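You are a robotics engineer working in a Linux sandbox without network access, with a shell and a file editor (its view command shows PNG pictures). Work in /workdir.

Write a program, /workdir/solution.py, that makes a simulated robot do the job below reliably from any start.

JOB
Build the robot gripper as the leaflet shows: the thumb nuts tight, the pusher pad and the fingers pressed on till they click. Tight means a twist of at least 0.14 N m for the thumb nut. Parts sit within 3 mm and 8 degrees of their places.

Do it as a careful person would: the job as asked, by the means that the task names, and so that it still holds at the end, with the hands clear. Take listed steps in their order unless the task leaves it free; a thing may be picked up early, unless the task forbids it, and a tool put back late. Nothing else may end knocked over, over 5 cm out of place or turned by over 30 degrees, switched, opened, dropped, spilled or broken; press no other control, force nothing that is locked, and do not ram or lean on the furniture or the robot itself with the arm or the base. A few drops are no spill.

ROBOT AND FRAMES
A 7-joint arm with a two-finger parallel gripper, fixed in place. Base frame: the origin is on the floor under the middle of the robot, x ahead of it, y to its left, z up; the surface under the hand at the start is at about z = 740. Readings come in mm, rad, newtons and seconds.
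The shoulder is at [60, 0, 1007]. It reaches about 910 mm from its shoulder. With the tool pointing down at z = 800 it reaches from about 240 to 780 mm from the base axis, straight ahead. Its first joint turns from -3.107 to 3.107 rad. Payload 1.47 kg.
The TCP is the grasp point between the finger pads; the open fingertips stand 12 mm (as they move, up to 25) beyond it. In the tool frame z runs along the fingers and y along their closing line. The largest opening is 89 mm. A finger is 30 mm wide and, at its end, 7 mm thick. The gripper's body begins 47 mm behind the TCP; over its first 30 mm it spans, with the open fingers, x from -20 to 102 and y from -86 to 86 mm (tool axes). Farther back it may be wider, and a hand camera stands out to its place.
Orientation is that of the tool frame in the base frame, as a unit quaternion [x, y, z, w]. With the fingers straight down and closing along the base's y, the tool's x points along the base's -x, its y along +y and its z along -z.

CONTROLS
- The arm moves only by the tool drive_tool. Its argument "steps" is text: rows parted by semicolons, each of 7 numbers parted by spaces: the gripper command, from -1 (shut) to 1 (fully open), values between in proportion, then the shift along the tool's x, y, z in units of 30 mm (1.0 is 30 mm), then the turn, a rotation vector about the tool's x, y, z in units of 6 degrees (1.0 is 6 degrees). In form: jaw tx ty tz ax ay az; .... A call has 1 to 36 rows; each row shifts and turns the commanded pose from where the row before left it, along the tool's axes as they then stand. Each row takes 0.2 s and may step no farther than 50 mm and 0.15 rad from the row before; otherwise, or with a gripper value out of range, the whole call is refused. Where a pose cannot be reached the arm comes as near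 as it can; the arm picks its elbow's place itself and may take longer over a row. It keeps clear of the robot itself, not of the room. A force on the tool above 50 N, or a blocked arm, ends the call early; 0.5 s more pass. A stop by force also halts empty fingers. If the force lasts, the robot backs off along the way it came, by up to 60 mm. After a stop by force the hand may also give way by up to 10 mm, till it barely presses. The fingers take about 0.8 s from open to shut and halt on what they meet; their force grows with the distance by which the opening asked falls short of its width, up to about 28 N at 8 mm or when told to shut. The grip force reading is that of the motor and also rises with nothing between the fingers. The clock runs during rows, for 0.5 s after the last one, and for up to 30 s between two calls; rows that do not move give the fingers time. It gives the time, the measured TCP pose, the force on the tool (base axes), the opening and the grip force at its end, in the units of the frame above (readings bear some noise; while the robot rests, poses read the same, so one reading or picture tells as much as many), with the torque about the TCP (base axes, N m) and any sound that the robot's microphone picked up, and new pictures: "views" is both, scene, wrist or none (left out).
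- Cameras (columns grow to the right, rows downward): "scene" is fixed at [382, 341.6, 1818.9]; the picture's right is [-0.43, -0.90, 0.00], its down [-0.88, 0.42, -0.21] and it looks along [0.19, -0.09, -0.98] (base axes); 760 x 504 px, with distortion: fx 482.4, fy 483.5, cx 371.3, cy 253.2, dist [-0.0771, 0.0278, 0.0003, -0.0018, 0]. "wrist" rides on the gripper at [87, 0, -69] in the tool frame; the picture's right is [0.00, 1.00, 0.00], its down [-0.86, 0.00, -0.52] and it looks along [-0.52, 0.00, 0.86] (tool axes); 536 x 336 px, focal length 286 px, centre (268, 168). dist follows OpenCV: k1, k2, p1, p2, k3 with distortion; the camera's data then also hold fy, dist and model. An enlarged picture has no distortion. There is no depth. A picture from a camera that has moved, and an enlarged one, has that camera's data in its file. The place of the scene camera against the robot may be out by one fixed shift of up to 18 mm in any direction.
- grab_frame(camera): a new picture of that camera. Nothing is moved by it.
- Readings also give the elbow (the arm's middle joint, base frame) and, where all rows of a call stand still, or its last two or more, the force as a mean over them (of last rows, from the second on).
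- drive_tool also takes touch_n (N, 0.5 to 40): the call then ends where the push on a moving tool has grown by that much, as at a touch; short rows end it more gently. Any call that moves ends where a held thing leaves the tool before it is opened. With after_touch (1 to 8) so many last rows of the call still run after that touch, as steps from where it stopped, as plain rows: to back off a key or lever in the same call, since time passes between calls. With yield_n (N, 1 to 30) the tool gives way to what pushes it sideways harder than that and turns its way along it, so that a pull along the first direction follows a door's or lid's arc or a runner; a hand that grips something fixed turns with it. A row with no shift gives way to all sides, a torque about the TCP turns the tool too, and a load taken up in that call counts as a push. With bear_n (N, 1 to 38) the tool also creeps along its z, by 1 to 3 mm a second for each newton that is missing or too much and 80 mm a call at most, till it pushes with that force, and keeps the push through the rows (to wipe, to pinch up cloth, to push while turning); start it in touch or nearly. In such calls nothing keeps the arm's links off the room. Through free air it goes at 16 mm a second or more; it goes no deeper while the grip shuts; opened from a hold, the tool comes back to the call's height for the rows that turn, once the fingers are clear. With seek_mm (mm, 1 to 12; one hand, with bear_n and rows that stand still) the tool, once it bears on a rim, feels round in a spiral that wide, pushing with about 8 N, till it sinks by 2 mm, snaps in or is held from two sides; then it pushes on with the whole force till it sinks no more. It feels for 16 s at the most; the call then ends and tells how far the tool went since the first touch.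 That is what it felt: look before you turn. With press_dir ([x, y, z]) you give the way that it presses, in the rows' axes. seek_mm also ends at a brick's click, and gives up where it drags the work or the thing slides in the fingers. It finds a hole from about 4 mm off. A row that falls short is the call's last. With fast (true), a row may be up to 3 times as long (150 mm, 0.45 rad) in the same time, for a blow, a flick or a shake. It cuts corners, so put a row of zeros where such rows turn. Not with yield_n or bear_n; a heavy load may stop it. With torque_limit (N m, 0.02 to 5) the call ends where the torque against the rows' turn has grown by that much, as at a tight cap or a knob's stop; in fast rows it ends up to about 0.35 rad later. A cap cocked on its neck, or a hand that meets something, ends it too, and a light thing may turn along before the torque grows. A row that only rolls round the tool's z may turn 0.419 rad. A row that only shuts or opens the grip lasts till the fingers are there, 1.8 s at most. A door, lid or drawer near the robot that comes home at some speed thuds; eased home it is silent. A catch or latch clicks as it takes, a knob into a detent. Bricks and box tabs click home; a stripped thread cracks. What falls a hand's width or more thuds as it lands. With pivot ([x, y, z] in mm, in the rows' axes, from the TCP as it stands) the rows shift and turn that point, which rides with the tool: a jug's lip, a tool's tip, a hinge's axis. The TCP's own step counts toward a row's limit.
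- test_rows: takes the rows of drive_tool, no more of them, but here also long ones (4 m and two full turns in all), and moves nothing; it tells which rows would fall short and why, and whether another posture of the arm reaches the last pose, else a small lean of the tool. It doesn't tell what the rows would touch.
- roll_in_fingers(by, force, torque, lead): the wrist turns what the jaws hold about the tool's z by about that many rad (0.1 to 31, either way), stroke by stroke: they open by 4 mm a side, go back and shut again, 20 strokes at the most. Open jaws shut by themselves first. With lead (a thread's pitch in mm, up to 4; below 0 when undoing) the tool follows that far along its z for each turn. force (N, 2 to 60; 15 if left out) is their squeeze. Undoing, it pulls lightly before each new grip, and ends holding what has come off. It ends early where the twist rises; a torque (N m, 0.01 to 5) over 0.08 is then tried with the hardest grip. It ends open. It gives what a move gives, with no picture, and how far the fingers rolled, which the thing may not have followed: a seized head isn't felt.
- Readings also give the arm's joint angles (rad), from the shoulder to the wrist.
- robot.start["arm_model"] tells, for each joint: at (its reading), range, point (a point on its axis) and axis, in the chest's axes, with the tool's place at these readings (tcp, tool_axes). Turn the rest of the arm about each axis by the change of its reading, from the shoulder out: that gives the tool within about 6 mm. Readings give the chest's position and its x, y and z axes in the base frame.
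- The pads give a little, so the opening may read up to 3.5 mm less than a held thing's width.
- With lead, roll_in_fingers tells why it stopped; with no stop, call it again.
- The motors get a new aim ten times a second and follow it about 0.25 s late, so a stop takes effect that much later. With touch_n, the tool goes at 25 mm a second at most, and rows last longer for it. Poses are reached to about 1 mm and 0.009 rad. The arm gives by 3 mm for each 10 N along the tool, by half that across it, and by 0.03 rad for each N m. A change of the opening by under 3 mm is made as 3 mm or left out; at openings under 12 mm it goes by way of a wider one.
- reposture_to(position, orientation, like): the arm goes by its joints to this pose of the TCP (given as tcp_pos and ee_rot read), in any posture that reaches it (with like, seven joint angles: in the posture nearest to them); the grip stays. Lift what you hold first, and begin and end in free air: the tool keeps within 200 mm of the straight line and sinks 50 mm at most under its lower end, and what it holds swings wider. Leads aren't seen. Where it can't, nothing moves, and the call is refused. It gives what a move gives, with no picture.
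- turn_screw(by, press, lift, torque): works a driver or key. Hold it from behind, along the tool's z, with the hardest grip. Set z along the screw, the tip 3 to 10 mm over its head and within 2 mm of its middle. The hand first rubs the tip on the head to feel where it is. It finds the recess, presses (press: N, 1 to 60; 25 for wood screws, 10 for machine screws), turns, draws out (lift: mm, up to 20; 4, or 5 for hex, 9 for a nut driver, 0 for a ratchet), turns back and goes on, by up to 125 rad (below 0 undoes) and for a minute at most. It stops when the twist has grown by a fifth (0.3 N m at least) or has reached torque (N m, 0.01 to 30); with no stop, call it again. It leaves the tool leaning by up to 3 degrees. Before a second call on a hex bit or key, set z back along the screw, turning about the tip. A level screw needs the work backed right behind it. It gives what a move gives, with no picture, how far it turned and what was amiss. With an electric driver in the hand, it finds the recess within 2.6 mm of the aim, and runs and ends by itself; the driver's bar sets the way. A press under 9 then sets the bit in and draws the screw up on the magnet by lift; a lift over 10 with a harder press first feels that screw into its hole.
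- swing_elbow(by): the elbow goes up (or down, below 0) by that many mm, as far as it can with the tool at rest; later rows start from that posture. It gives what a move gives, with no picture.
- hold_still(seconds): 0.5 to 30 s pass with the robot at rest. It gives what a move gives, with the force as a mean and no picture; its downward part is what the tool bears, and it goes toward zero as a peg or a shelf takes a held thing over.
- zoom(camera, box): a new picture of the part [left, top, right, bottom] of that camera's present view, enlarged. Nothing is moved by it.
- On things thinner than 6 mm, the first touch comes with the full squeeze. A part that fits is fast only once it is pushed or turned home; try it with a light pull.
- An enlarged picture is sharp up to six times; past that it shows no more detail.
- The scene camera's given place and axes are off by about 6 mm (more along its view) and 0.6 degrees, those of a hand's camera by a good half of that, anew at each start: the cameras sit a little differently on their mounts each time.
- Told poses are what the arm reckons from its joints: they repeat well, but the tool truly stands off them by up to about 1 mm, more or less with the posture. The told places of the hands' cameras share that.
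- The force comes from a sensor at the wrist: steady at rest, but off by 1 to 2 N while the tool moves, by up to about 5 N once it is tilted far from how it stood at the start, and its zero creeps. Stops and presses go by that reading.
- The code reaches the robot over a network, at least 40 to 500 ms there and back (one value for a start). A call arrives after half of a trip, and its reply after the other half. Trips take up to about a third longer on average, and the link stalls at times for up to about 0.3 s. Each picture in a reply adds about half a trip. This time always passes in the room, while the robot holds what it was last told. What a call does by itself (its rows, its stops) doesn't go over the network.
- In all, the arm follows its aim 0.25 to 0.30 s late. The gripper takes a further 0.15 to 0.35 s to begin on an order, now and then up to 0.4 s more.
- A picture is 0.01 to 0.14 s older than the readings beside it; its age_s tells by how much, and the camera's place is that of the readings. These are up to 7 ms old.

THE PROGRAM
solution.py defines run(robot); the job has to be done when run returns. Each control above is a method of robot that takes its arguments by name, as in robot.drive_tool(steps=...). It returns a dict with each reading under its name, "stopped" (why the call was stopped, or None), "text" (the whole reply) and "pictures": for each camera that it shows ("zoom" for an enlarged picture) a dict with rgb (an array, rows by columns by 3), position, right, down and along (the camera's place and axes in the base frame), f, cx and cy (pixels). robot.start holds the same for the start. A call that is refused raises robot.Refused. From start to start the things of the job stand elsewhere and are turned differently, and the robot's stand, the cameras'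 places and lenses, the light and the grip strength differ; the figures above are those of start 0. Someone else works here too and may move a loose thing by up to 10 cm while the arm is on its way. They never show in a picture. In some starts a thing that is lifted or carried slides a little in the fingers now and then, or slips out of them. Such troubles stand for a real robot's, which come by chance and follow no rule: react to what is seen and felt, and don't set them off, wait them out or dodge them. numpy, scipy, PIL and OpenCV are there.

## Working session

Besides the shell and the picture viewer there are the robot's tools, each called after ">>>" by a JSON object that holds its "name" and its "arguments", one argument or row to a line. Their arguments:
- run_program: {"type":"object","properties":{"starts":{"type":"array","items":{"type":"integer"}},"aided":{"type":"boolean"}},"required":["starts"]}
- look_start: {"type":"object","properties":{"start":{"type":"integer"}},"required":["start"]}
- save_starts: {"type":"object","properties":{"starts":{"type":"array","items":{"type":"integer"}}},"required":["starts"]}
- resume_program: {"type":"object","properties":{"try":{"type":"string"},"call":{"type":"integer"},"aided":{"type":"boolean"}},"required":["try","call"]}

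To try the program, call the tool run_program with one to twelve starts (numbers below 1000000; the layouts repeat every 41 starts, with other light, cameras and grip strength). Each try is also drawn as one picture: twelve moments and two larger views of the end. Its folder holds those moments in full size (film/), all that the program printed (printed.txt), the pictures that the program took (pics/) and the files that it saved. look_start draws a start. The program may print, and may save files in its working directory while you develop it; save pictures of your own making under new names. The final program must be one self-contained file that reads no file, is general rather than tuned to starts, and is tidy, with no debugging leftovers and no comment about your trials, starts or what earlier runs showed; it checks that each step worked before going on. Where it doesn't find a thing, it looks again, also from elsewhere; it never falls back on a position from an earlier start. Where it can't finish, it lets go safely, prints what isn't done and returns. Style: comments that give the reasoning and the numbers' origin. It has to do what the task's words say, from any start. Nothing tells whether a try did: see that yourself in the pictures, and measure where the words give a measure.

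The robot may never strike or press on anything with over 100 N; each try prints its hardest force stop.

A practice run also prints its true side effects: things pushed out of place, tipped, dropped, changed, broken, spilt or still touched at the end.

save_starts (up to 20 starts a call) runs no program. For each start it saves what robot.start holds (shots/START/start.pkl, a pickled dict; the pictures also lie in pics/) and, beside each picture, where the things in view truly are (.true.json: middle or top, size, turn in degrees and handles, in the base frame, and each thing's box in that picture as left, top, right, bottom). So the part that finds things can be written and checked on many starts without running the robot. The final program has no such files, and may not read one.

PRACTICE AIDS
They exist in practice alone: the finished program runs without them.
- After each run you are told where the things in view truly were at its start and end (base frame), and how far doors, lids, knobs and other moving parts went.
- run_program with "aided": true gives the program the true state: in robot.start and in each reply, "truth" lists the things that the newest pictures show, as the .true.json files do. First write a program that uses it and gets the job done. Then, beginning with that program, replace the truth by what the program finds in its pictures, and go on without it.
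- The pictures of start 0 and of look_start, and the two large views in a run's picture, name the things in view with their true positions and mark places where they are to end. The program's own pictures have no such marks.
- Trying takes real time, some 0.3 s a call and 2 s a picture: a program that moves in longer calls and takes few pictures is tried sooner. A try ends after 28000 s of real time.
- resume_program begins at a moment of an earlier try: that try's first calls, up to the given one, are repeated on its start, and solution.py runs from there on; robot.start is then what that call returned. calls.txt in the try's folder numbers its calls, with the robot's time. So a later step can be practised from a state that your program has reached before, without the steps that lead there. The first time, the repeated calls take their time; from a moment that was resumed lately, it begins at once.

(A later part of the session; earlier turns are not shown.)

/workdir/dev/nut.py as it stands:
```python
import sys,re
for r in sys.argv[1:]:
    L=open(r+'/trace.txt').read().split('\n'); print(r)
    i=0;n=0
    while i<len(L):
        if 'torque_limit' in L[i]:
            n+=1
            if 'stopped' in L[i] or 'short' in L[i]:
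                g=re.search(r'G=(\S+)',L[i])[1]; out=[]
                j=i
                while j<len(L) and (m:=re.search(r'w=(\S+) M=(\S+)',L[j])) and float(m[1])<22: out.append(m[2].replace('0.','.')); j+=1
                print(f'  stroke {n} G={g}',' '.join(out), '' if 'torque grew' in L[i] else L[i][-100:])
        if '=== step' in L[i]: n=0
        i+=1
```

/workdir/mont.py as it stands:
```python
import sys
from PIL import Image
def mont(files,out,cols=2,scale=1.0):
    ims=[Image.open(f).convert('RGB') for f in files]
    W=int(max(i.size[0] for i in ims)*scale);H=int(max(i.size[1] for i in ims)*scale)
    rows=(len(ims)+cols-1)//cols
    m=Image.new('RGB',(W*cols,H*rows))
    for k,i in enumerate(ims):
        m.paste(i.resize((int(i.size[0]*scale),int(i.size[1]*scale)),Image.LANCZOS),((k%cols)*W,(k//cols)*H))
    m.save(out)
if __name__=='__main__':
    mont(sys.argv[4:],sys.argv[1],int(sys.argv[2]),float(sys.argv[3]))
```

>>> {"name": "run_program", "arguments": {
  "starts": [42,49,50,53,54,55,56,59]
}}

```text
start 42: the program ran to its end; ended at 1108 s after 480 calls; force stops 0; side effects: none; picture: runs/045_start42/film.png
truly, at the start (base frame, mm): gripper body middle [566.0, 81.0, 780.0], turned 138.0 degrees; red spring middle [634.0, 348.0, 777.0], turned -87.0 degrees; piston middle [554.0, 344.0, 796.0], turned -87.0 degrees; base jaw middle [440.0, 518.0, 779.0], turned -87.0 degrees; grip sleeve middle [493.0, -143.0, 770.0], turned -87.0 degrees; base jaw middle [444.0, 433.0, 779.0], turned -87.0 degrees; grip sleeve middle [498.0, -228.0, 770.0], turned -87.0 degrees; base jaw middle [449.0, 348.0, 779.0], turned -87.0 degrees; grip sleeve middle [503.0, -313.0, 770.0], turned -87.0 degrees; gripper cover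 middle [577.0, 485.0, 770.0], turned -87.0 degrees; gripper finger middle [413.0, -148.0, 778.0], turned -87.0 degrees; thumb nut middle [573.0, -138.0, 767.0], turned -87.0 degrees; gripper finger middle [418.0, -232.0, 778.0], turned -87.0 degrees; thumb nut middle [578.0, -223.0, 767.0], turned -87.0 degrees; gripper finger middle [423.0, -317.0, 778.0], turned -87.0 degrees; thumb nut middle [582.0, -308.0, 767.0], turned -87.0 degrees
truly, at the end (base frame, mm): gripper body middle [565.0, 81.0, 780.0], turned 138.0 degrees; base jaw middle [542.0, 54.0, 807.0], turned -132.0 degrees; grip sleeve middle [599.0, 74.0, 844.0], turned -80.0 degrees; base jaw middle [555.0, 115.0, 807.0], turned 108.0 degrees; grip sleeve middle [555.0, 113.0, 844.0], turned -132.0 degrees; base jaw middle [600.0, 74.0, 807.0], turned -12.0 degrees; grip sleeve middle [543.0, 56.0, 844.0], turned -5.0 degrees; gripper cover middle [565.0, 81.0, 814.0], turned -102.0 degrees; gripper finger middle [605.0, 73.0, 837.0], turned -12.0 degrees; thumb nut middle [521.0, 91.0, 819.0], turned -104.0 degrees; gripper finger middle [553.0, 120.0, 837.0], turned 108.0 degrees; thumb nut middle [579.0, 38.0, 819.0], turned -166.0 degrees; gripper finger middle [538.0, 51.0, 837.0], turned -132.0 degrees; thumb nut middle [595.0, 115.0, 819.0], turned -39.0 degrees; pusher pad middle [566.0, 81.0, 837.0], turned -141.0 degrees; robot gripper leaflet middle [836.0, 120.0, 873.0], turned -99.0 degrees
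#479 The gripper is built.

start 49: the program ran to its end; ended at 1116 s after 475 calls; force stops 0; side effects: none; picture: runs/045_start49/film.png
truly, at the start (base frame, mm): gripper body middle [602.0, 82.0, 780.0], turned 78.0 degrees; red spring middle [743.0, 307.0, 777.0], turned -84.0 degrees; piston middle [664.0, 299.0, 796.0], turned -84.0 degrees; base jaw middle [541.0, 467.0, 779.0], turned -84.0 degrees; grip sleeve middle [556.0, -151.0, 770.0], turned -67.0 degrees; base jaw middle [549.0, 383.0, 779.0], turned -84.0 degrees; grip sleeve middle [588.0, -229.0, 770.0], turned -67.0 degrees; base jaw middle [558.0, 298.0, 779.0], turned -84.0 degrees; grip sleeve middle [621.0, -308.0, 770.0], turned -67.0 degrees; gripper cover middle [679.0, 441.0, 770.0], turned -84.0 degrees; gripper finger middle [482.0, -182.0, 778.0], turned -67.0 degrees; thumb nut middle [630.0, -120.0, 767.0], turned -67.0 degrees; gripper finger middle [514.0, -260.0, 778.0], turned -67.0 degrees; thumb nut middle [662.0, -199.0, 767.0], turned -67.0 degrees; gripper finger middle [547.0, -339.0, 778.0], turned -67.0 degrees; thumb nut middle [695.0, -277.0, 767.0], turned -67.0 degrees
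truly, at the end (base frame, mm): gripper body middle [602.0, 82.0, 780.0], turned 78.0 degrees; base jaw middle [626.0, 108.0, 807.0], turned 47.0 degrees; grip sleeve middle [570.0, 89.0, 844.0], turned -66.0 degrees; base jaw middle [613.0, 48.0, 807.0], turned -73.0 degrees; grip sleeve middle [613.0, 50.0, 844.0], turned -117.0 degrees; base jaw middle [568.0, 90.0, 807.0], turned 167.0 degrees; grip sleeve middle [625.0, 107.0, 844.0], turned 7.0 degrees; gripper cover middle [602.0, 82.0, 814.0], turned -162.0 degrees; gripper finger middle [563.0, 91.0, 837.0], turned 166.0 degrees; thumb nut middle [646.0, 73.0, 819.0], turned -97.0 degrees; gripper finger middle [615.0, 44.0, 837.0], turned -73.0 degrees; thumb nut middle [589.0, 125.0, 819.0], turned -145.0 degrees; gripper finger middle [629.0, 112.0, 837.0], turned 46.0 degrees; thumb nut middle [572.0, 49.0, 819.0], turned -28.0 degrees; pusher pad middle [602.0, 82.0, 837.0], turned -129.0 degrees; robot gripper leaflet middle [928.0, 104.0, 873.0], turned -87.0 degrees
#474 The gripper is built.

start 50: the program ran to its end; ended at 1075 s after 466 calls; force stops 0; side effects: none; picture: runs/045_start50/film.png
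truly, at the start (base frame, mm): gripper body middle [575.0, 136.0, 780.0], turned -14.0 degrees; red spring middle [633.0, 334.0, 777.0], turned -80.0 degrees; piston middle [554.0, 321.0, 796.0], turned -80.0 degrees; base jaw middle [421.0, 481.0, 779.0], turned -80.0 degrees; grip sleeve middle [537.0, -89.0, 770.0], turned -110.0 degrees; base jaw middle [435.0, 397.0, 779.0], turned -80.0 degrees; grip sleeve middle [508.0, -168.0, 770.0], turned -110.0 degrees; base jaw middle [449.0, 314.0, 779.0], turned -80.0 degrees; grip sleeve middle [478.0, -248.0, 770.0], turned -110.0 degrees; gripper cover middle [561.0, 464.0, 770.0], turned -80.0 degrees; gripper finger middle [462.0, -61.0, 778.0], turned -110.0 degrees; thumb nut middle [612.0, -116.0, 767.0], turned -110.0 degrees; gripper finger middle [433.0, -141.0, 778.0], turned -110.0 degrees; thumb nut middle [583.0, -196.0, 767.0], turned -110.0 degrees; gripper finger middle [403.0, -220.0, 778.0], turned -110.0 degrees; thumb nut middle [553.0, -276.0, 767.0], turned -110.0 degrees
truly, at the end (base frame, mm): gripper body middle [575.0, 135.0, 780.0], turned -14.0 degrees; base jaw middle [583.0, 170.0, 807.0], turned 76.0 degrees; grip sleeve middle [537.0, -89.0, 770.0], turned -110.0 degrees; base jaw middle [601.0, 110.0, 807.0], turned -44.0 degrees; base jaw middle [540.0, 125.0, 807.0], turned -164.0 degrees; grip sleeve middle [478.0, -248.0, 770.0], turned -110.0 degrees; gripper cover middle [575.0, 135.0, 814.0], turned -134.0 degrees; gripper finger middle [462.0, -61.0, 778.0], turned -110.0 degrees; thumb nut middle [618.0, 148.0, 819.0], turned -106.0 degrees; thumb nut middle [542.0, 167.0, 819.0], turned -162.0 degrees; gripper finger middle [403.0, -220.0, 778.0], turned -110.0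 degrees; thumb nut middle [564.0, 92.0, 819.0], turned -30.0 degrees; pusher pad middle [577.0, 136.0, 841.0], turned -103.0 degrees; robot gripper leaflet middle [859.0, 93.0, 873.0], turned -90.0 degrees
#361 Setback: the pusher pad isn't on its seat.
#466 Stopped: no pusher pad was found within reach. Not done: pusher pad, finger, finger, finger, sleeve, sleeve, sleeve

start 53: the program ran to its end; ended at 1109 s after 477 calls; force stops 0; side effects: none; picture: runs/045_start53/film.png
truly, at the start (base frame, mm): gripper body middle [574.0, -13.0, 780.0], turned -35.0 degrees; red spring middle [755.0, 211.0, 777.0], turned -80.0 degrees; piston middle [676.0, 196.0, 796.0], turned -80.0 degrees; base jaw middle [540.0, 354.0, 779.0], turned -80.0 degrees; grip sleeve middle [560.0, -243.0, 770.0], turned -88.0 degrees; base jaw middle [556.0, 271.0, 779.0], turned -80.0 degrees; grip sleeve middle [562.0, -328.0, 770.0], turned -88.0 degrees; base jaw middle [571.0, 187.0, 779.0], turned -80.0 degrees; grip sleeve middle [565.0, -413.0, 770.0], turned -88.0 degrees; gripper cover middle [680.0, 340.0, 770.0], turned -80.0 degrees; gripper finger middle [480.0, -245.0, 778.0], turned -88.0 degrees; thumb nut middle [640.0, -240.0, 767.0], turned -88.0 degrees; gripper finger middle [482.0, -330.0, 778.0], turned -88.0 degrees; thumb nut middle [642.0, -325.0, 767.0], turned -88.0 degrees; gripper finger middle [485.0, -415.0, 778.0], turned -88.0 degrees; thumb nut middle [645.0, -410.0, 767.0], turned -88.0 degrees
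truly, at the end (base frame, mm): gripper body middle [573.0, -13.0, 780.0], turned -35.0 degrees; base jaw middle [538.0, -10.0, 807.0], turned 175.0 degrees; grip sleeve middle [588.0, -43.0, 844.0], turned -132.0 degrees; base jaw middle [593.0, 16.0, 807.0], turned 55.0 degrees; grip sleeve middle [593.0, 14.0, 844.0], turned 0.0 degrees; grip sleeve middle [540.0, -10.0, 844.0], turned -54.0 degrees; gripper cover middle [573.0, -13.0, 814.0], turned -155.0 degrees; gripper finger middle [591.0, -50.0, 837.0], turned -65.0 degrees; thumb nut middle [554.0, 28.0, 819.0], turned -156.0 degrees; gripper finger middle [596.0, 20.0, 837.0], turned 55.0 degrees; thumb nut middle [548.0, -50.0, 819.0], turned -30.0 degrees; gripper finger middle [533.0, -10.0, 837.0], turned 175.0 degrees; thumb nut middle [618.0, -17.0, 819.0], turned -86.0 degrees; pusher pad middle [574.0, -13.0, 837.0], turned -167.0 degrees; gripper parts board middle [644.0, 287.0, 755.0], turned -80.0 degrees; gripper fittings board middle [562.0, -328.0, 750.0], turned -88.0 degrees
#476 The gripper is built.

start 54: the program ran to its end; ended at 1237 s after 472 calls; force stops 0; side effects: none; picture: runs/045_start54/film.png
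truly, at the start (base frame, mm): gripper body middle [517.0, 59.0, 780.0], turned 56.0 degrees; red spring middle [614.0, 240.0, 777.0], turned -100.0 degrees; piston middle [535.0, 254.0, 796.0], turned -100.0 degrees; base jaw middle [462.0, 449.0, 779.0], turned -100.0 degrees; grip sleeve middle [448.0, -181.0, 770.0], turned -86.0 degrees; base jaw middle [448.0, 365.0, 779.0], turned -100.0 degrees; grip sleeve middle [453.0, -266.0, 770.0], turned -86.0 degrees; base jaw middle [433.0, 282.0, 779.0], turned -100.0 degrees; grip sleeve middle [458.0, -351.0, 770.0], turned -86.0 degrees; gripper cover middle [588.0, 387.0, 770.0], turned -100.0 degrees; gripper finger middle [368.0, -186.0, 778.0], turned -86.0 degrees; thumb nut middle [528.0, -176.0, 767.0], turned -86.0 degrees; gripper finger middle [373.0, -271.0, 778.0], turned -86.0 degrees; thumb nut middle [533.0, -261.0, 767.0], turned -86.0 degrees; gripper finger middle [378.0, -356.0, 778.0], turned -86.0 degrees; thumb nut middle [538.0, -346.0, 767.0], turned -86.0 degrees
truly, at the end (base frame, mm): gripper body middle [517.0, 58.0, 780.0], turned 56.0 degrees; base jaw middle [549.0, 74.0, 807.0], turned 26.0 degrees; grip sleeve middle [489.0, 78.0, 844.0], turned -101.0 degrees; base jaw middle [514.0, 22.0, 807.0], turned -94.0 degrees; grip sleeve middle [514.0, 25.0, 844.0], turned 34.0 degrees; base jaw middle [488.0, 79.0, 807.0], turned 145.0 degrees; grip sleeve middle [548.0, 74.0, 844.0], turned -19.0 degrees; gripper cover middle [517.0, 59.0, 814.0], turned 176.0 degrees; gripper finger middle [483.0, 82.0, 837.0], turned 146.0 degrees; thumb nut middle [554.0, 33.0, 819.0], turned -129.0 degrees; gripper finger middle [514.0, 17.0, 837.0], turned -94.0 degrees; thumb nut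 middle [520.0, 103.0, 819.0], turned -5.0 degrees; gripper finger middle [554.0, 76.0, 837.0], turned 26.0 degrees; thumb nut middle [476.0, 39.0, 819.0], turned -54.0 degrees; pusher pad middle [517.0, 59.0, 837.0], turned -169.0 degrees; robot gripper leaflet middle [851.0, 39.0, 873.0], turned -98.0 degrees
#471 The gripper is built.

start 55: the program ran to its end; ended at 1180 s after 476 calls; force stops 0; side effects: none; picture: runs/045_start55/film.png
truly, at the start (base frame, mm): gripper body middle [639.0, -13.0, 780.0], turned -179.0 degrees; red spring middle [677.0, 197.0, 777.0], turned -90.0 degrees; piston middle [597.0, 197.0, 796.0], turned -90.0 degrees; base jaw middle [491.0, 377.0, 779.0], turned -90.0 degrees; grip sleeve middle [574.0, -253.0, 770.0], turned -117.0 degrees; base jaw middle [492.0, 292.0, 779.0], turned -90.0 degrees; grip sleeve middle [536.0, -329.0, 770.0], turned -117.0 degrees; base jaw middle [492.0, 207.0, 779.0], turned -90.0 degrees; grip sleeve middle [498.0, -405.0, 770.0], turned -117.0 degrees; gripper cover middle [626.0, 337.0, 770.0], turned -90.0 degrees; gripper finger middle [502.0, -217.0, 778.0], turned -117.0 degrees; thumb nut middle [645.0, -289.0, 767.0], turned -117.0 degrees; gripper finger middle [464.0, -293.0, 778.0], turned -117.0 degrees; thumb nut middle [607.0, -365.0, 767.0], turned -117.0 degrees; gripper finger middle [426.0, -369.0, 778.0], turned -117.0 degrees; thumb nut middle [569.0, -441.0, 767.0], turned -117.0 degrees
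truly, at the end (base frame, mm): gripper body middle [638.0, -13.0, 780.0], turned -179.0 degrees; base jaw middle [607.0, 4.0, 807.0], turned 151.0 degrees; grip sleeve middle [639.0, -47.0, 844.0], turned -180.0 degrees; base jaw middle [669.0, 6.0, 807.0], turned 31.0 degrees; grip sleeve middle [668.0, 4.0, 844.0], turned -50.0 degrees; base jaw middle [639.0, -49.0, 807.0], turned -89.0 degrees; grip sleeve middle [609.0, 3.0, 844.0], turned -101.0 degrees; gripper cover middle [638.0, -13.0, 814.0], turned -179.0 degrees; gripper finger middle [639.0, -54.0, 837.0], turned -89.0 degrees; thumb nut middle [637.0, 32.0, 819.0], turned -25.0 degrees; gripper finger middle [674.0, 8.0, 837.0], turned 31.0 degrees; thumb nut middle [600.0, -36.0, 819.0], turned -75.0 degrees; gripper finger middle [603.0, 6.0, 837.0], turned 151.0 degrees; thumb nut middle [678.0, -35.0, 819.0], turned -122.0 degrees; pusher pad middle [638.0, -13.0, 837.0], turned 155.0 degrees; robot gripper leaflet middle [891.0, 4.0, 873.0], turned -84.0 degrees
#475 The gripper is built.

start 56: the program ran to its end; ended at 1141 s after 493 calls; force stops 0; side effects: none; picture: runs/045_start56/film.png
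truly, at the start (base frame, mm): gripper body middle [450.0, 64.0, 780.0], turned -169.0 degrees; red spring middle [531.0, 258.0, 777.0], turned -108.0 degrees; piston middle [455.0, 282.0, 796.0], turned -108.0 degrees; base jaw middle [410.0, 486.0, 779.0], turned -108.0 degrees; grip sleeve middle [428.0, -140.0, 770.0], turned -62.0 degrees; base jaw middle [384.0, 405.0, 779.0], turned -108.0 degrees; grip sleeve middle [467.0, -216.0, 770.0], turned -62.0 degrees; base jaw middle [358.0, 323.0, 779.0], turned -108.0 degrees; grip sleeve middle [507.0, -291.0, 770.0], turned -62.0 degrees; gripper cover middle [526.0, 406.0, 770.0], turned -108.0 degrees; gripper finger middle [357.0, -177.0, 778.0], turned -62.0 degrees; thumb nut middle [499.0, -103.0, 767.0], turned -62.0 degrees; gripper finger middle [396.0, -253.0, 778.0], turned -62.0 degrees; thumb nut middle [538.0, -179.0, 767.0], turned -62.0 degrees; gripper finger middle [436.0, -328.0, 778.0], turned -62.0 degrees; thumb nut middle [578.0, -254.0, 767.0], turned -62.0 degrees
truly, at the end (base frame, mm): gripper body middle [450.0, 64.0, 780.0], turned -169.0 degrees; base jaw middle [416.0, 76.0, 807.0], turned 160.0 degrees; grip sleeve middle [456.0, 31.0, 844.0], turned -123.0 degrees; base jaw middle [477.0, 88.0, 807.0], turned 41.0 degrees; grip sleeve middle [476.0, 87.0, 844.0], turned 6.0 degrees; base jaw middle [456.0, 29.0, 807.0], turned -80.0 degrees; grip sleeve middle [418.0, 75.0, 844.0], turned -50.0 degrees; gripper cover middle [450.0, 64.0, 814.0], turned -169.0 degrees; gripper finger middle [457.0, 24.0, 837.0], turned -80.0 degrees; thumb nut middle [441.0, 108.0, 819.0], turned 23.0 degrees; gripper finger middle [481.0, 91.0, 837.0], turned 40.0 degrees; thumb nut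 middle [416.0, 35.0, 819.0], turned -28.0 degrees; gripper finger middle [411.0, 78.0, 837.0], turned 159.0 degrees; thumb nut middle [492.0, 49.0, 819.0], turned -79.0 degrees; pusher pad middle [450.0, 64.0, 837.0], turned 128.0 degrees; gripper fittings board middle [467.0, -216.0, 750.0], turned -62.0 degrees
#492 The gripper is built.

start 59: the program ran to its end; ended at 1219 s after 546 calls; force stops 0; side effects: none; picture: runs/045_start59/film.png
truly, at the start (base frame, mm): gripper body middle [475.0, 21.0, 780.0], turned -5.0 degrees; red spring middle [616.0, 185.0, 777.0], turned -83.0 degrees; piston middle [536.0, 176.0, 796.0], turned -83.0 degrees; base jaw middle [411.0, 343.0, 779.0], turned -83.0 degrees; grip sleeve middle [497.0, -206.0, 770.0], turned -92.0 degrees; base jaw middle [421.0, 259.0, 779.0], turned -83.0 degrees; grip sleeve middle [494.0, -291.0, 770.0], turned -92.0 degrees; base jaw middle [431.0, 174.0, 779.0], turned -83.0 degrees; grip sleeve middle [491.0, -376.0, 770.0], turned -92.0 degrees; gripper cover middle [550.0, 319.0, 770.0], turned -83.0 degrees; gripper finger middle [417.0, -203.0, 778.0], turned -92.0 degrees; thumb nut middle [577.0, -208.0, 767.0], turned -92.0 degrees; gripper finger middle [414.0, -288.0, 778.0], turned -92.0 degrees; thumb nut middle [574.0, -293.0, 767.0], turned -92.0 degrees; gripper finger middle [411.0, -373.0, 778.0], turned -92.0 degrees; thumb nut middle [571.0, -378.0, 767.0], turned -92.0 degrees
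truly, at the end (base frame, mm): gripper body middle [475.0, 20.0, 780.0], turned -5.0 degrees; base jaw middle [478.0, 56.0, 807.0], turned 85.0 degrees; grip sleeve middle [503.0, 1.0, 844.0], turned -102.0 degrees; base jaw middle [504.0, 0.0, 807.0], turned -35.0 degrees; grip sleeve middle [478.0, 54.0, 844.0], turned 25.0 degrees; base jaw middle [443.0, 5.0, 807.0], turned -155.0 degrees; grip sleeve middle [444.0, 6.0, 844.0], turned -26.0 degrees; gripper cover middle [475.0, 21.0, 814.0], turned -125.0 degrees; gripper finger middle [508.0, -3.0, 837.0], turned -35.0 degrees; thumb nut middle [438.0, 46.0, 819.0], turned -132.0 degrees; gripper finger middle [478.0, 61.0, 837.0], turned 85.0 degrees; thumb nut middle [471.0, -25.0, 819.0], turned 2.0 degrees; gripper finger middle [438.0, 3.0, 837.0], turned -155.0 degrees; thumb nut middle [515.0, 39.0, 819.0], turned -80.0 degrees; pusher pad middle [475.0, 21.0, 837.0], turned -142.0 degrees; gripper parts board middle [511.0, 269.0, 755.0], turned -83.0 degrees
#148 Setback: the fingers didn't get the thumb nut.
#545 The gripper is built.
```

```bash
cd /workdir && python3 dev/nut.py runs/045_*; awk '/=== step 9/,0' runs/045_start50/trace.txt | cut -c1-190 | head -42
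```

```text
runs/045_start42
  stroke 9 G=27.6 -.05 .05 .13 .1 .13 .11 .22 
  stroke 9 G=27.9 -.11 .14 .11 .13 .16 .07 .1 .07 .03 -.03 -.07 -.03 .14 .11 .23 
  stroke 9 G=27.3 -.05 .07 .1 .13 .12 .16 .17 .16 .2 
runs/045_start49
  stroke 9 G=27.4 -.07 .11 .1 .1 .11 .19 .18 .29 
  stroke 9 G=27.8 -.03 .1 .13 .1 .09 .08 .08 .04 .02 .0 .01 .12 .15 .22 
  stroke 9 G=27.4 -.03 .12 .13 .12 .14 .13 .21 .2 .24 
runs/045_start50
  stroke 9 G=23.3 -.02 .09 .07 .11 .06 .05 .02 -.01 -.04 .1 .13 .13 .18 .15 .21 
  stroke 9 G=24.5 -.06 .12 .09 .13 .1 .06 .06 .04 .03 .0 -.04 .1 .14 .18 .14 .2 .25 
  stroke 9 G=23.9 -.05 .09 .08 .09 .1 .08 .03 -.01 .0 .02 .12 .12 .18 .16 .18 .21 
runs/045_start53
  stroke 9 G=27.7 -.07 .12 .13 .15 .14 .19 .25 
  stroke 9 G=27.8 -.02 .16 .15 .13 .11 .08 .04 .02 -.03 -.07 .05 .19 .2 .17 .23 
  stroke 9 G=27.8 .0 .13 .11 .1 .12 .06 .04 .02 -.1 -.01 .13 .19 .17 .16 .21 .22 
runs/045_start54
  stroke 9 G=27.6 .08 .1 .13 .16 .16 .18 .18 .2 
  stroke 9 G=28.0 -.09 .08 .12 .1 .19 .19 .23 
  stroke 9 G=27.7 -.04 .13 .11 .08 .19 .17 .17 .22 
runs/045_start55
  stroke 9 G=27.7 -.08 .14 .14 .1 .15 .16 .21 
  stroke 9 G=27.6 -.08 .09 .11 .13 .19 .21 
  stroke 9 G=27.8 -.09 .1 .11 .13 .2 .24 
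runs/045_start56
  stroke 9 G=24.6 -.1 .1 .1 .07 .06 .04 -.01 .01 -.04 -.04 -.03 .11 .09 .15 .17 .25 
  stroke 9 G=24.7 -.01 .06 .06 .05 .04 .0 -.05 -.06 .02 .06 .1 .14 .12 .1 .18 .2 
  stroke 9 G=24.6 -.05 .1 .09 .04 .03 .01 -.03 -.07 .05 .13 .1 .1 .15 .21 
runs/045_start59
  stroke 9 G=27.3 -.03 .05 .12 .05 .02 .01 -.04 -.07 .08 .14 .14 .14 .14 .17 .19 .18 .28 
  stroke 9 G=28.2 -.01 .14 .14 .13 .12 .18 .2 .25 
  stroke 9 G=28.7 -.02 .07 .07 .12 .1 .06 .04 -.01 -.05 .07 .16 .18 .16 .16 .18 .24 
=== step 9 pusher pad at call 343 real 1470
  #344 drive 12  t=898 p=[497.8 362.4 861.4] F=[-0.3 -0.2  0.8] w=34.8 M=0.0 G=0.0  
  v050 pusher pad sup=0.73 at=[499.75 362.89 760.94] yaw=-0.0 d=[ 0.6  -0.02  0.    0.    0.    0.  ] px/mm=4.1
  plan wrist=-0 lean=0 clutter=0.00
  #346 drive 11 {'touch_n': 5} t=902 p=[499.7 363.1 790.4] F=[-0.2 -0.4  0.6] w=34.8 M=-0.01 G=0.1  
  #347 drive 1  t=903 p=[499.5 363.  790.2] F=[-0.3 -0.3  0.6] w=25.9 M=-0.01 G=23.9  
  #348 drive 4  t=905 p=[499.9 363.2 820.2] F=[-0.7 -0.5  0.7] w=25.9 M=0.0 G=23.7  
  #349 drive 13  t=908 p=[575.1 135.6 893.5] F=[-0.4 -0.4  0.6] w=25.9 M=-0.01 G=23.8  
  v051 pusher pad sup=0.88 at=[574.93 135.79 863.84] yaw=-163.7 d=[ 0.01 -0.14 -0.12 -0.   -0.04 -0.  ] px/mm=6.8
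  held moved [-0.01 -0.14  0.12] [ 0.   -0.04  0.  ]
  v052 body sup=0.55 at=[574.87 135.53 740.9 ] yaw=-163.8 d=[-0.11  0.15 -0.04  0.    0.    0.07] px/mm=2.2
  v053 piston sup=0.89 at=[574.92 135.55 766.93] yaw=-163.8 d=[-0.06 -0.01  0.03  0.    0.   -0.  ] px/mm=3.4
  #353 drive 3  t=911 p=[575.1 135.5 893.5] F=[-0.5 -0.4  0.5] w=25.9 M=-0.01 G=24.0  
  #354 drive 4  t=912 p=[574.8 135.6 871.5] F=[-0.2 -0.2  0.5] w=25.9 M=0.0 G=23.6  
  #355 drive 9 {'touch_n': 6} t=914 p=[575.6 135.1 865.4] F=[-0.1 -0.2  0.5] w=25.9 M=-0.01 G=24.0 stopped in row 7: TOUCH 
  #356 drive 7 {'touch_n': 16} t=916 p=[577.3 135.8 862.4] F=[-1.3 -1.5 11.1] w=25.9 M=0.01 G=23.6  
  #357 drive 3  t=918 p=[577.  136.2 863.2] F=[ 0.2 -0.4  0.8] w=25.9 M=0.0 G=23.3  
  #358 drive 1  t=919 p=[576.9 136.2 863.1] F=[-0.3 -0.2  0.7] w=34.8 M=-0.01 G=0.0  
  #359 drive 5  t=920 p=[577.5 136.4 888.5] F=[-0.2 -0.5  0.7] w=34.8 M=0.0 G=0.0  
  #360 drive 3  t=922 p=[574.7 135.4 914.4] F=[-0.3 -0.5  0.7] w=59.9 M=-0.01 G=0.1  
  v054 pusher pad sup=0.31 at=[572.52 135.03 827.68] yaw=-163.8 d=[ 2.45 -0.16 -2.25  0.    0.    0.  ] px/mm=8.0
!!! Setback: the pusher pad isn't on its seat.
=== retry at call 361
  #362 drive 5  t=924 p=[574.4 135.5 919.2] F=[-0.4 -0.5  0.3] w=59.9 M=0.0 G=0.1  
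  v055 body sup=0.57 at=[574.66 135.55 741.05] yaw=-164.1 d=[ 0.19 -0.08  0.11  0.    0.   -0.23] px/mm=2.1
  v056 pusher pad sup=0.31 at=[572.32 134.98 826.81] yaw=-164.1 d=[ 2.4  -0.1  -3.24  0.    0.   -0.  ] px/mm=8.0
  #365 drive 5  t=926 p=[ 574.7  135.5 1001. ] F=[-0.1 -0.3  0.8] w=59.9 M=0.0 G=0.0  
  #366 repos   t=928 p=[ 416.7  130.  1064.7] F=[-0.2 -0.6  0.3] w=59.9 M=0.01 G=0.0  
  #367 drive 7  t=930 p=[ 336.2  248.7 1065.3] F=[-0.1 -0.6  0.2] w=88.8 M=0.02 G=0.1  
  #369 drive 9  t=933 p=[ 431.2   38.8 1064.6] F=[-0.1 -0.3  0.4] w=88.8 M=0.0 G=0.1  
  #371 drive 9  t=936 p=[ 382.8 -185.7 1064.8] F=[ 0.  -0.3  1. ] w=88.8 M=0.01 G=0.0  
  #373 drive 7  t=938 p=[ 498.6 -274.  1065.6] F=[-0.1 -0.3  1.1] w=88.8 M=0.01 G=0.1  
  #375 drive 9  t=941 p=[ 572.8  -62.6 1064.1] F=[ 0.  -0.7  0.6] w=88.8 M=0.03 G=0.0  
  #377 drive 9  t=944 p=[ 549.2  168.5 1064.5] F=[-0.2 -0.6  0.5] w=88.8 M=0.03 G=0.0  
  #379 drive 9  t=946 p=[ 426.1  365.1 1065.6] F=[ 0.1 -0.4  0.3] w=88.8 M=0.01 G=0.1  
  #381 drive 7  t=949 p=[ 548.8  439.7 1065.6] F=[-0.1 -0.8  0.1] w=88.8 M=0.03 G=0.0  
  #383 drive 10  t=952 p=[ 679.8  212.9 1064.8] F=[-0.3 -0.3  0.4] w=88.8 M=0.0 G=0.1  
  #385 drive 10  t=955 p=[ 714.9  -46.  1064.4] F=[-0.2 -0.5  0.5] w=88.8 M=0.01 G=0.1  
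  #387 drive 10  t=958 p=[ 645.8 -298.2 1065. ] F=[-0.2 -0.2  0.7] w=88.8 M=0.0 G=0.1  
  #389 drive 21  t=963 p=[ 453.7  325.7 1065.2] F=[-0.1 -0.4  0.2] w=88.8 M=0.01 G=0.1  
stray pusher pad [500. 363.] U=0.00 
  #391 drive 10  t=968 p=[ 688.7  206.8 1065.1] F=[-0.1 -0.7  0.6] w=88.8 M=0.02 G=0.1  
```

```bash
cd /workdir && python3 mont.py /tmp/m.png 2 1.2 runs/045_start50/v051.jpg runs/045_start50/v053.jpg runs/045_start50/v054.jpg runs/045_start50/v056.jpg; for r in runs/045_start4[29] runs/045_start5[3-9] runs/032_start*; do awk '/=== step 9/,/=== step 10/' $r/trace.txt | grep -E "touch_n': (6|16|38)|pad sup|heard" | tail -n +3 | cut -c1-150 | sed "s|^|${r:5} |"; done | head -70
```

```text
045_start42   v052 pusher pad sup=0.83 at=[564.57  80.63 863.61] yaw=-12.0 d=[ 0.01 -0.05 -0.59 -0.   -0.01  0.  ] px/mm=6.8
045_start42   #347 drive 8 {'touch_n': 6} t=886 p=[566.3  81.1 858.9] F=[-0.8 -0.2  3.9] w=25.5 M=-0.02 G=27.4  
045_start42   v055 pusher pad sup=0.71 at=[566.32  80.87 830.65] yaw=-11.9 d=[0.83 0.07 1.68 0.   0.   0.  ] px/mm=8.0
045_start42   #354 drive 12 {'touch_n': 38} t=897 p=[564.6  81.2 869. ] F=[-3.7 -0.6 18.8] w=0.0 M=-0.01 G=22.1  ['heard: snap']
045_start42   v056 pusher pad sup=0.71 at=[565.76  80.93 829.56] yaw=-11.9 d=[0.27 0.01 0.58 0.   0.   0.  ] px/mm=8.0
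045_start49   v055 pusher pad sup=0.89 at=[602.27  81.   863.73] yaw=166.3 d=[ 0.03  0.23  0.02 -0.   -0.05 -0.  ] px/mm=6.8
045_start49   #343 drive 8 {'touch_n': 6} t=896 p=[603.   82.5 859.4] F=[-0.4  0.9  0.1] w=26.0 M=0.02 G=28.0 stopped in row 8: TOUCH 
045_start49   v058 pusher pad sup=0.75 at=[602.56  82.47 830.74] yaw=166.5 d=[-0.49 -0.3   1.22  0.    0.    0.  ] px/mm=8.0
045_start49   #350 drive 12 {'touch_n': 38} t=907 p=[601.4  82.2 869.6] F=[-3.8 -0.3 17.7] w=0.0 M=0.02 G=22.1  ['heard: snap']
045_start49   v059 pusher pad sup=0.77 at=[602.72  82.37 829.67] yaw=166.5 d=[-0.67 -0.24  0.15  0.    0.    0.  ] px/mm=8.0
045_start53   #345 drive 8 {'touch_n': 6} t=892 p=[573.7 -12.2 859.6] F=[-0.7  0.   0.9] w=25.6 M=0.01 G=28.0 stopped in row 8: TOUCH 
045_start53   v054 pusher pad sup=0.79 at=[573.32 -12.68 830.82] yaw=-64.7 d=[-0.26  0.17  1.18  0.    0.   -0.  ] px/mm=8.0
045_start53   #352 drive 12 {'touch_n': 38} t=903 p=[572.5 -12.5 869.3] F=[-3.1  1.4 17.1] w=0.0 M=0.01 G=22.3  ['heard: snap']
045_start53   v055 pusher pad sup=0.77 at=[573.2  -12.87 829.67] yaw=-64.7 d=[-0.13 -0.03  0.03  0.    0.   -0.  ] px/mm=8.0
045_start54   v052 pusher pad sup=0.83 at=[515.61  59.22 863.98] yaw=145.7 d=[-0.01 -0.03 -0.07  0.    0.05 -0.  ] px/mm=6.8
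045_start54   #339 drive 8 {'touch_n': 6} t=974 p=[517.8  58.5 865.3] F=[ 0.1 -0.3  0. ] w=25.9 M=0.0 G=27.6 stopped in row 6: TOUCH 
045_start54   #340 drive 7 {'touch_n': 16} t=977 p=[518.   58.8 859.1] F=[-1.7 -0.2  9.2] w=25.9 M=0.0 G=28.2  
045_start54   v055 pusher pad sup=0.75 at=[517.    58.95 831.21] yaw=145.7 d=[ 0.33 -0.28  1.23  0.    0.    0.  ] px/mm=8.0
045_start54   #347 drive 12 {'touch_n': 38} t=990 p=[516.1  58.3 869.4] F=[-1.8 -0.2 17.1] w=0.0 M=0.01 G=21.7  ['heard: snap']
045_start54   v056 pusher pad sup=0.75 at=[516.8   58.69 830.26] yaw=145.7 d=[0.35 0.04 0.28 0.   0.   0.  ] px/mm=8.0
045_start55   v055 pusher pad sup=0.74 at=[638.5  -11.7  862.53] yaw=-88.6 d=[-0.02  0.63 -0.47  0.    0.04 -0.  ] px/mm=6.8
045_start55   #337 drive 9 {'touch_n': 6} t=926 p=[638.4 -12.8 860.2] F=[ 0.  -0.3  4.6] w=26.1 M=0.01 G=28.2  
045_start55   v058 pusher pad sup=0.71 at=[638.34 -12.78 831.24] yaw=-89.0 d=[-0.08  0.42  1.28  0.    0.   -0.  ] px/mm=8.0
045_start55   #344 drive 12 {'touch_n': 38} t=938 p=[636.9 -13.1 870.3] F=[-1.1 -0.1 15.7] w=0.0 M=0.0 G=21.7  
045_start55   #346 drive 16 {'touch_n': 38} t=944 p=[636.3 -13.6 869.2] F=[-1.4  0.3 21.5] w=0.0 M=0.01 G=22.0  ['heard: snap']
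045_start55   v059 pusher pad sup=0.71 at=[638.54 -12.81 830.3 ] yaw=-89.0 d=[-0.05  0.63  0.34  0.    0.   -0.  ] px/mm=8.0
045_start56   #356 drive 8 {'touch_n': 6} t=914 p=[449.9  64.2 859.9] F=[ 0.1 -0.6  1. ] w=25.9 M=0.0 G=24.9 stopped in row 8: TOUCH 
045_start56   v054 pusher pad sup=0.77 at=[449.9   64.77 831.02] yaw=-80.3 d=[-0.31  0.27  0.99  0.    0.    0.  ] px/mm=8.0
045_start56   #363 drive 12 {'touch_n': 38} t=925 p=[449.2  64.2 869.2] F=[-2.7 -1.8 19.9] w=0.0 M=0.0 G=19.0  ['heard: snap']
045_start56   v055 pusher pad sup=0.74 at=[449.72  64.55 830.05] yaw=-80.3 d=[-0.12  0.05  0.02  0.    0.    0.  ] px/mm=8.0
045_start59   #404 drive 8 {'touch_n': 6} t=982 p=[475.3  20.8 865.2] F=[0.1 0.9 0.1] w=25.9 M=0.02 G=27.7 stopped in row 5: TOUCH 
045_start59   #407 drive 8 {'touch_n': 6} t=987 p=[476.5  20.4 865.1] F=[ 0.2  0.9 -0.3] w=25.6 M=0.02 G=28.2 stopped in row 6: TOUCH 
045_start59   #408 drive 7 {'touch_n': 16} t=989 p=[475.8  20.5 858.9] F=[-2.3  0.5 10.7] w=25.6 M=0.02 G=28.1  
045_start59   v062 pusher pad sup=0.77 at=[474.69  20.31 830.68] yaw=-34.6 d=[ 0.08 -0.33  1.46  0.    0.   -0.  ] px/mm=8.0
045_start59   #415 drive 12 {'touch_n': 38} t=1000 p=[474.9  20.9 869.2] F=[-1.5  0.6 18.8] w=0.0 M=0.01 G=22.3  ['heard: snap']
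045_start59   v063 pusher pad sup=0.79 at=[475.37  20.41 829.62] yaw=-34.6 d=[ 0.58  0.14  0.41  0.    0.   -0.  ] px/mm=8.0
032_start10   v052 pusher pad sup=0.85 at=[551.44  17.32 862.66] yaw=9.8 d=[-0.02 -0.24 -0.36  0.   -0.01  0.  ] px/mm=6.8
032_start10   #220 drive 8 {'touch_n': 6} t=859 p=[551.7  17.2 864.5] F=[-0.1 -0.4 -0.2] w=26.0 stopped in row 6: TOUCH 
032_start10   #221 drive 7 {'touch_n': 16} t=861 p=[552.   17.7 859. ] F=[-1.7 -0.3  8.4] w=26.0  
032_start10   v055 pusher pad sup=0.69 at=[551.46  17.49 831.18] yaw=9.4 d=[0.07 0.25 1.38 0.   0.   0.  ] px/mm=8.0
032_start10   #228 drive 12 {'touch_n': 38} t=873 p=[551.2  17.1 868.9] F=[-4.6  0.3 17.9] w=0.0  ['heard: snap']
032_start10   v056 pusher pad sup=0.70 at=[551.17  17.16 830.08] yaw=9.4 d=[-0.27 -0.02  0.28  0.    0.    0.  ] px/mm=8.0
032_start18   #298 drive 8 {'touch_n': 6} t=1086 p=[474.9  20.8 859.7] F=[-2.  -0.2  5. ] w=25.9  
032_start18   v058 pusher pad sup=0.81 at=[474.59  20.35 830.29] yaw=-33.5 d=[0.28 0.41 1.26 0.   0.   0.  ] px/mm=8.0
032_start18   #305 drive 13 {'touch_n': 38} t=1100 p=[473.7  20.6 868.6] F=[-4.1  0.1 19.6] w=0.0  ['heard: snap']
032_start18   v059 pusher pad sup=0.82 at=[474.19  20.45 829.09] yaw=-33.5 d=[-0.12  0.27  0.06  0.    0.    0.  ] px/mm=8.0
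032_start41   v060 pusher pad sup=0.80 at=[656.57  88.02 862.79] yaw=-67.2 d=[-0.03 -0.09 -0.03  0.   -0.05 -0.  ] px/mm=6.8
032_start41   #306 drive 9 {'touch_n': 6} t=986 p=[656.9  86.5 859.3] F=[-2.3 -0.7  4.9] w=26.0  
032_start41   v063 pusher pad sup=0.69 at=[656.32  86.78 830.43] yaw=-67.3 d=[0.17 0.32 1.33 0.   0.   0.  ] px/mm=8.0
032_start41   #313 drive 12 {'touch_n': 38} t=997 p=[655.4  86.8 869.9] F=[-2.6 -0.7 16.7] w=0.0  
032_start41   #315 drive 16 {'touch_n': 38} t=1003 p=[653.4  86.7 869. ] F=[ 1.5  0.1 17.4] w=0.0  ['heard: snap']
032_start41   v064 pusher pad sup=0.70 at=[656.06  86.58 829.67] yaw=-67.3 d=[ 0.26 -0.    0.58  0.    0.    0.  ] px/mm=8.0
032_start44   v055 pusher pad sup=0.80 at=[487.21  60.35 863.13] yaw=-45.0 d=[-0.05  0.03  0.05  0.   -0.01 -0.  ] px/mm=6.8
032_start44   #223 drive 9 {'touch_n': 6} t=902 p=[488.4  59.7 860.5] F=[ 0.4 -1.9 -0.5] w=25.6 stopped in row 9: TOUCH 
032_start44   v058 pusher pad sup=0.76 at=[487.89  60.28 831.23] yaw=-45.0 d=[ 0.12  0.37  1.65  0.    0.   -0.  ] px/mm=8.0
032_start44   #230 drive 12 {'touch_n': 38} t=914 p=[487.   60.2 869.2] F=[-3.6 -2.2 19.9] w=0.0  ['heard: snap']
032_start44   v059 pusher pad sup=0.77 at=[487.7   59.75 830.1 ] yaw=-45.0 d=[ 0.36 -0.13  0.52  0.    0.   -0.  ] px/mm=8.0
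032_start48   v052 pusher pad sup=0.83 at=[509.99 -29.59 862.82] yaw=85.5 d=[-0.04 -0.11  0.04 -0.    0.06 -0.  ] px/mm=6.8
032_start48   #217 drive 9 {'touch_n': 6} t=900 p=[511.2 -29.5 859.9] F=[-0.6  0.2  5.5] w=25.6  
032_start48   v055 pusher pad sup=0.75 at=[510.21 -29.58 831.03] yaw=85.9 d=[-0.44 -0.36  1.52  0.    0.   -0.  ] px/mm=8.0
032_start48   #224 drive 12 {'touch_n': 38} t=913 p=[509.8 -28.4 869.1] F=[-3.5  1.2 18.3] w=0.0  ['heard: snap']
032_start48   v056 pusher pad sup=0.78 at=[509.67 -29.65 829.63] yaw=85.9 d=[-0.55  0.18  0.13  0.    0.   -0.  ] px/mm=8.0
032_start52   v061 pusher pad sup=0.16 at=[593.23 -10.82 739.85] yaw=-125.5 d=[ 1.6   8.37  0.    0.    0.   -0.  ] px/mm=5.1
032_start52   v062 fallen pusher pad sup=0.54 at=[520.04 -98.73 759.88] yaw=54.5 d=[0. 0. 0. 0. 0. 0.] px/mm=4.3
032_start52   v063 fallen pusher pad sup=0.13 at=[ 521.92 -108.22  759.85] yaw=38.1 d=[ -6.63  -7.04   0.     0.     0.   -16.41] px/mm=5.1
032_start52   v064 pusher pad sup=0.20 at=[522.33 -91.59 759.85] yaw=54.5 d=[ 7.15  2.29  0.    0.    0.   -0.  ] px/mm=5.1
032_start52   v065 pusher pad sup=0.80 at=[494.4  266.47 759.85] yaw=-0.0 d=[-0.33 -1.11  0.    0.    0.    0.  ] px/mm=4.3
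032_start52   v066 pusher pad sup=0.64 at=[494.81 266.54 759.85] yaw=-0.0 d=[0.41 0.08 0.   0.   0.   0.  ] px/mm=4.1
032_start52   v067 pusher pad sup=0.82 at=[493.4   -7.28 862.73] yaw=114.9 d=[-0.01  0.2  -0.12 -0.   -0.12  0.  ] px/mm=6.8
032_start52   #301 drive 9 {'touch_n': 6} t=1038 p=[493.   -5.7 858.1] F=[-0.3  0.2  1.2] w=25.7 stopped in row 9: TOUCH 
```

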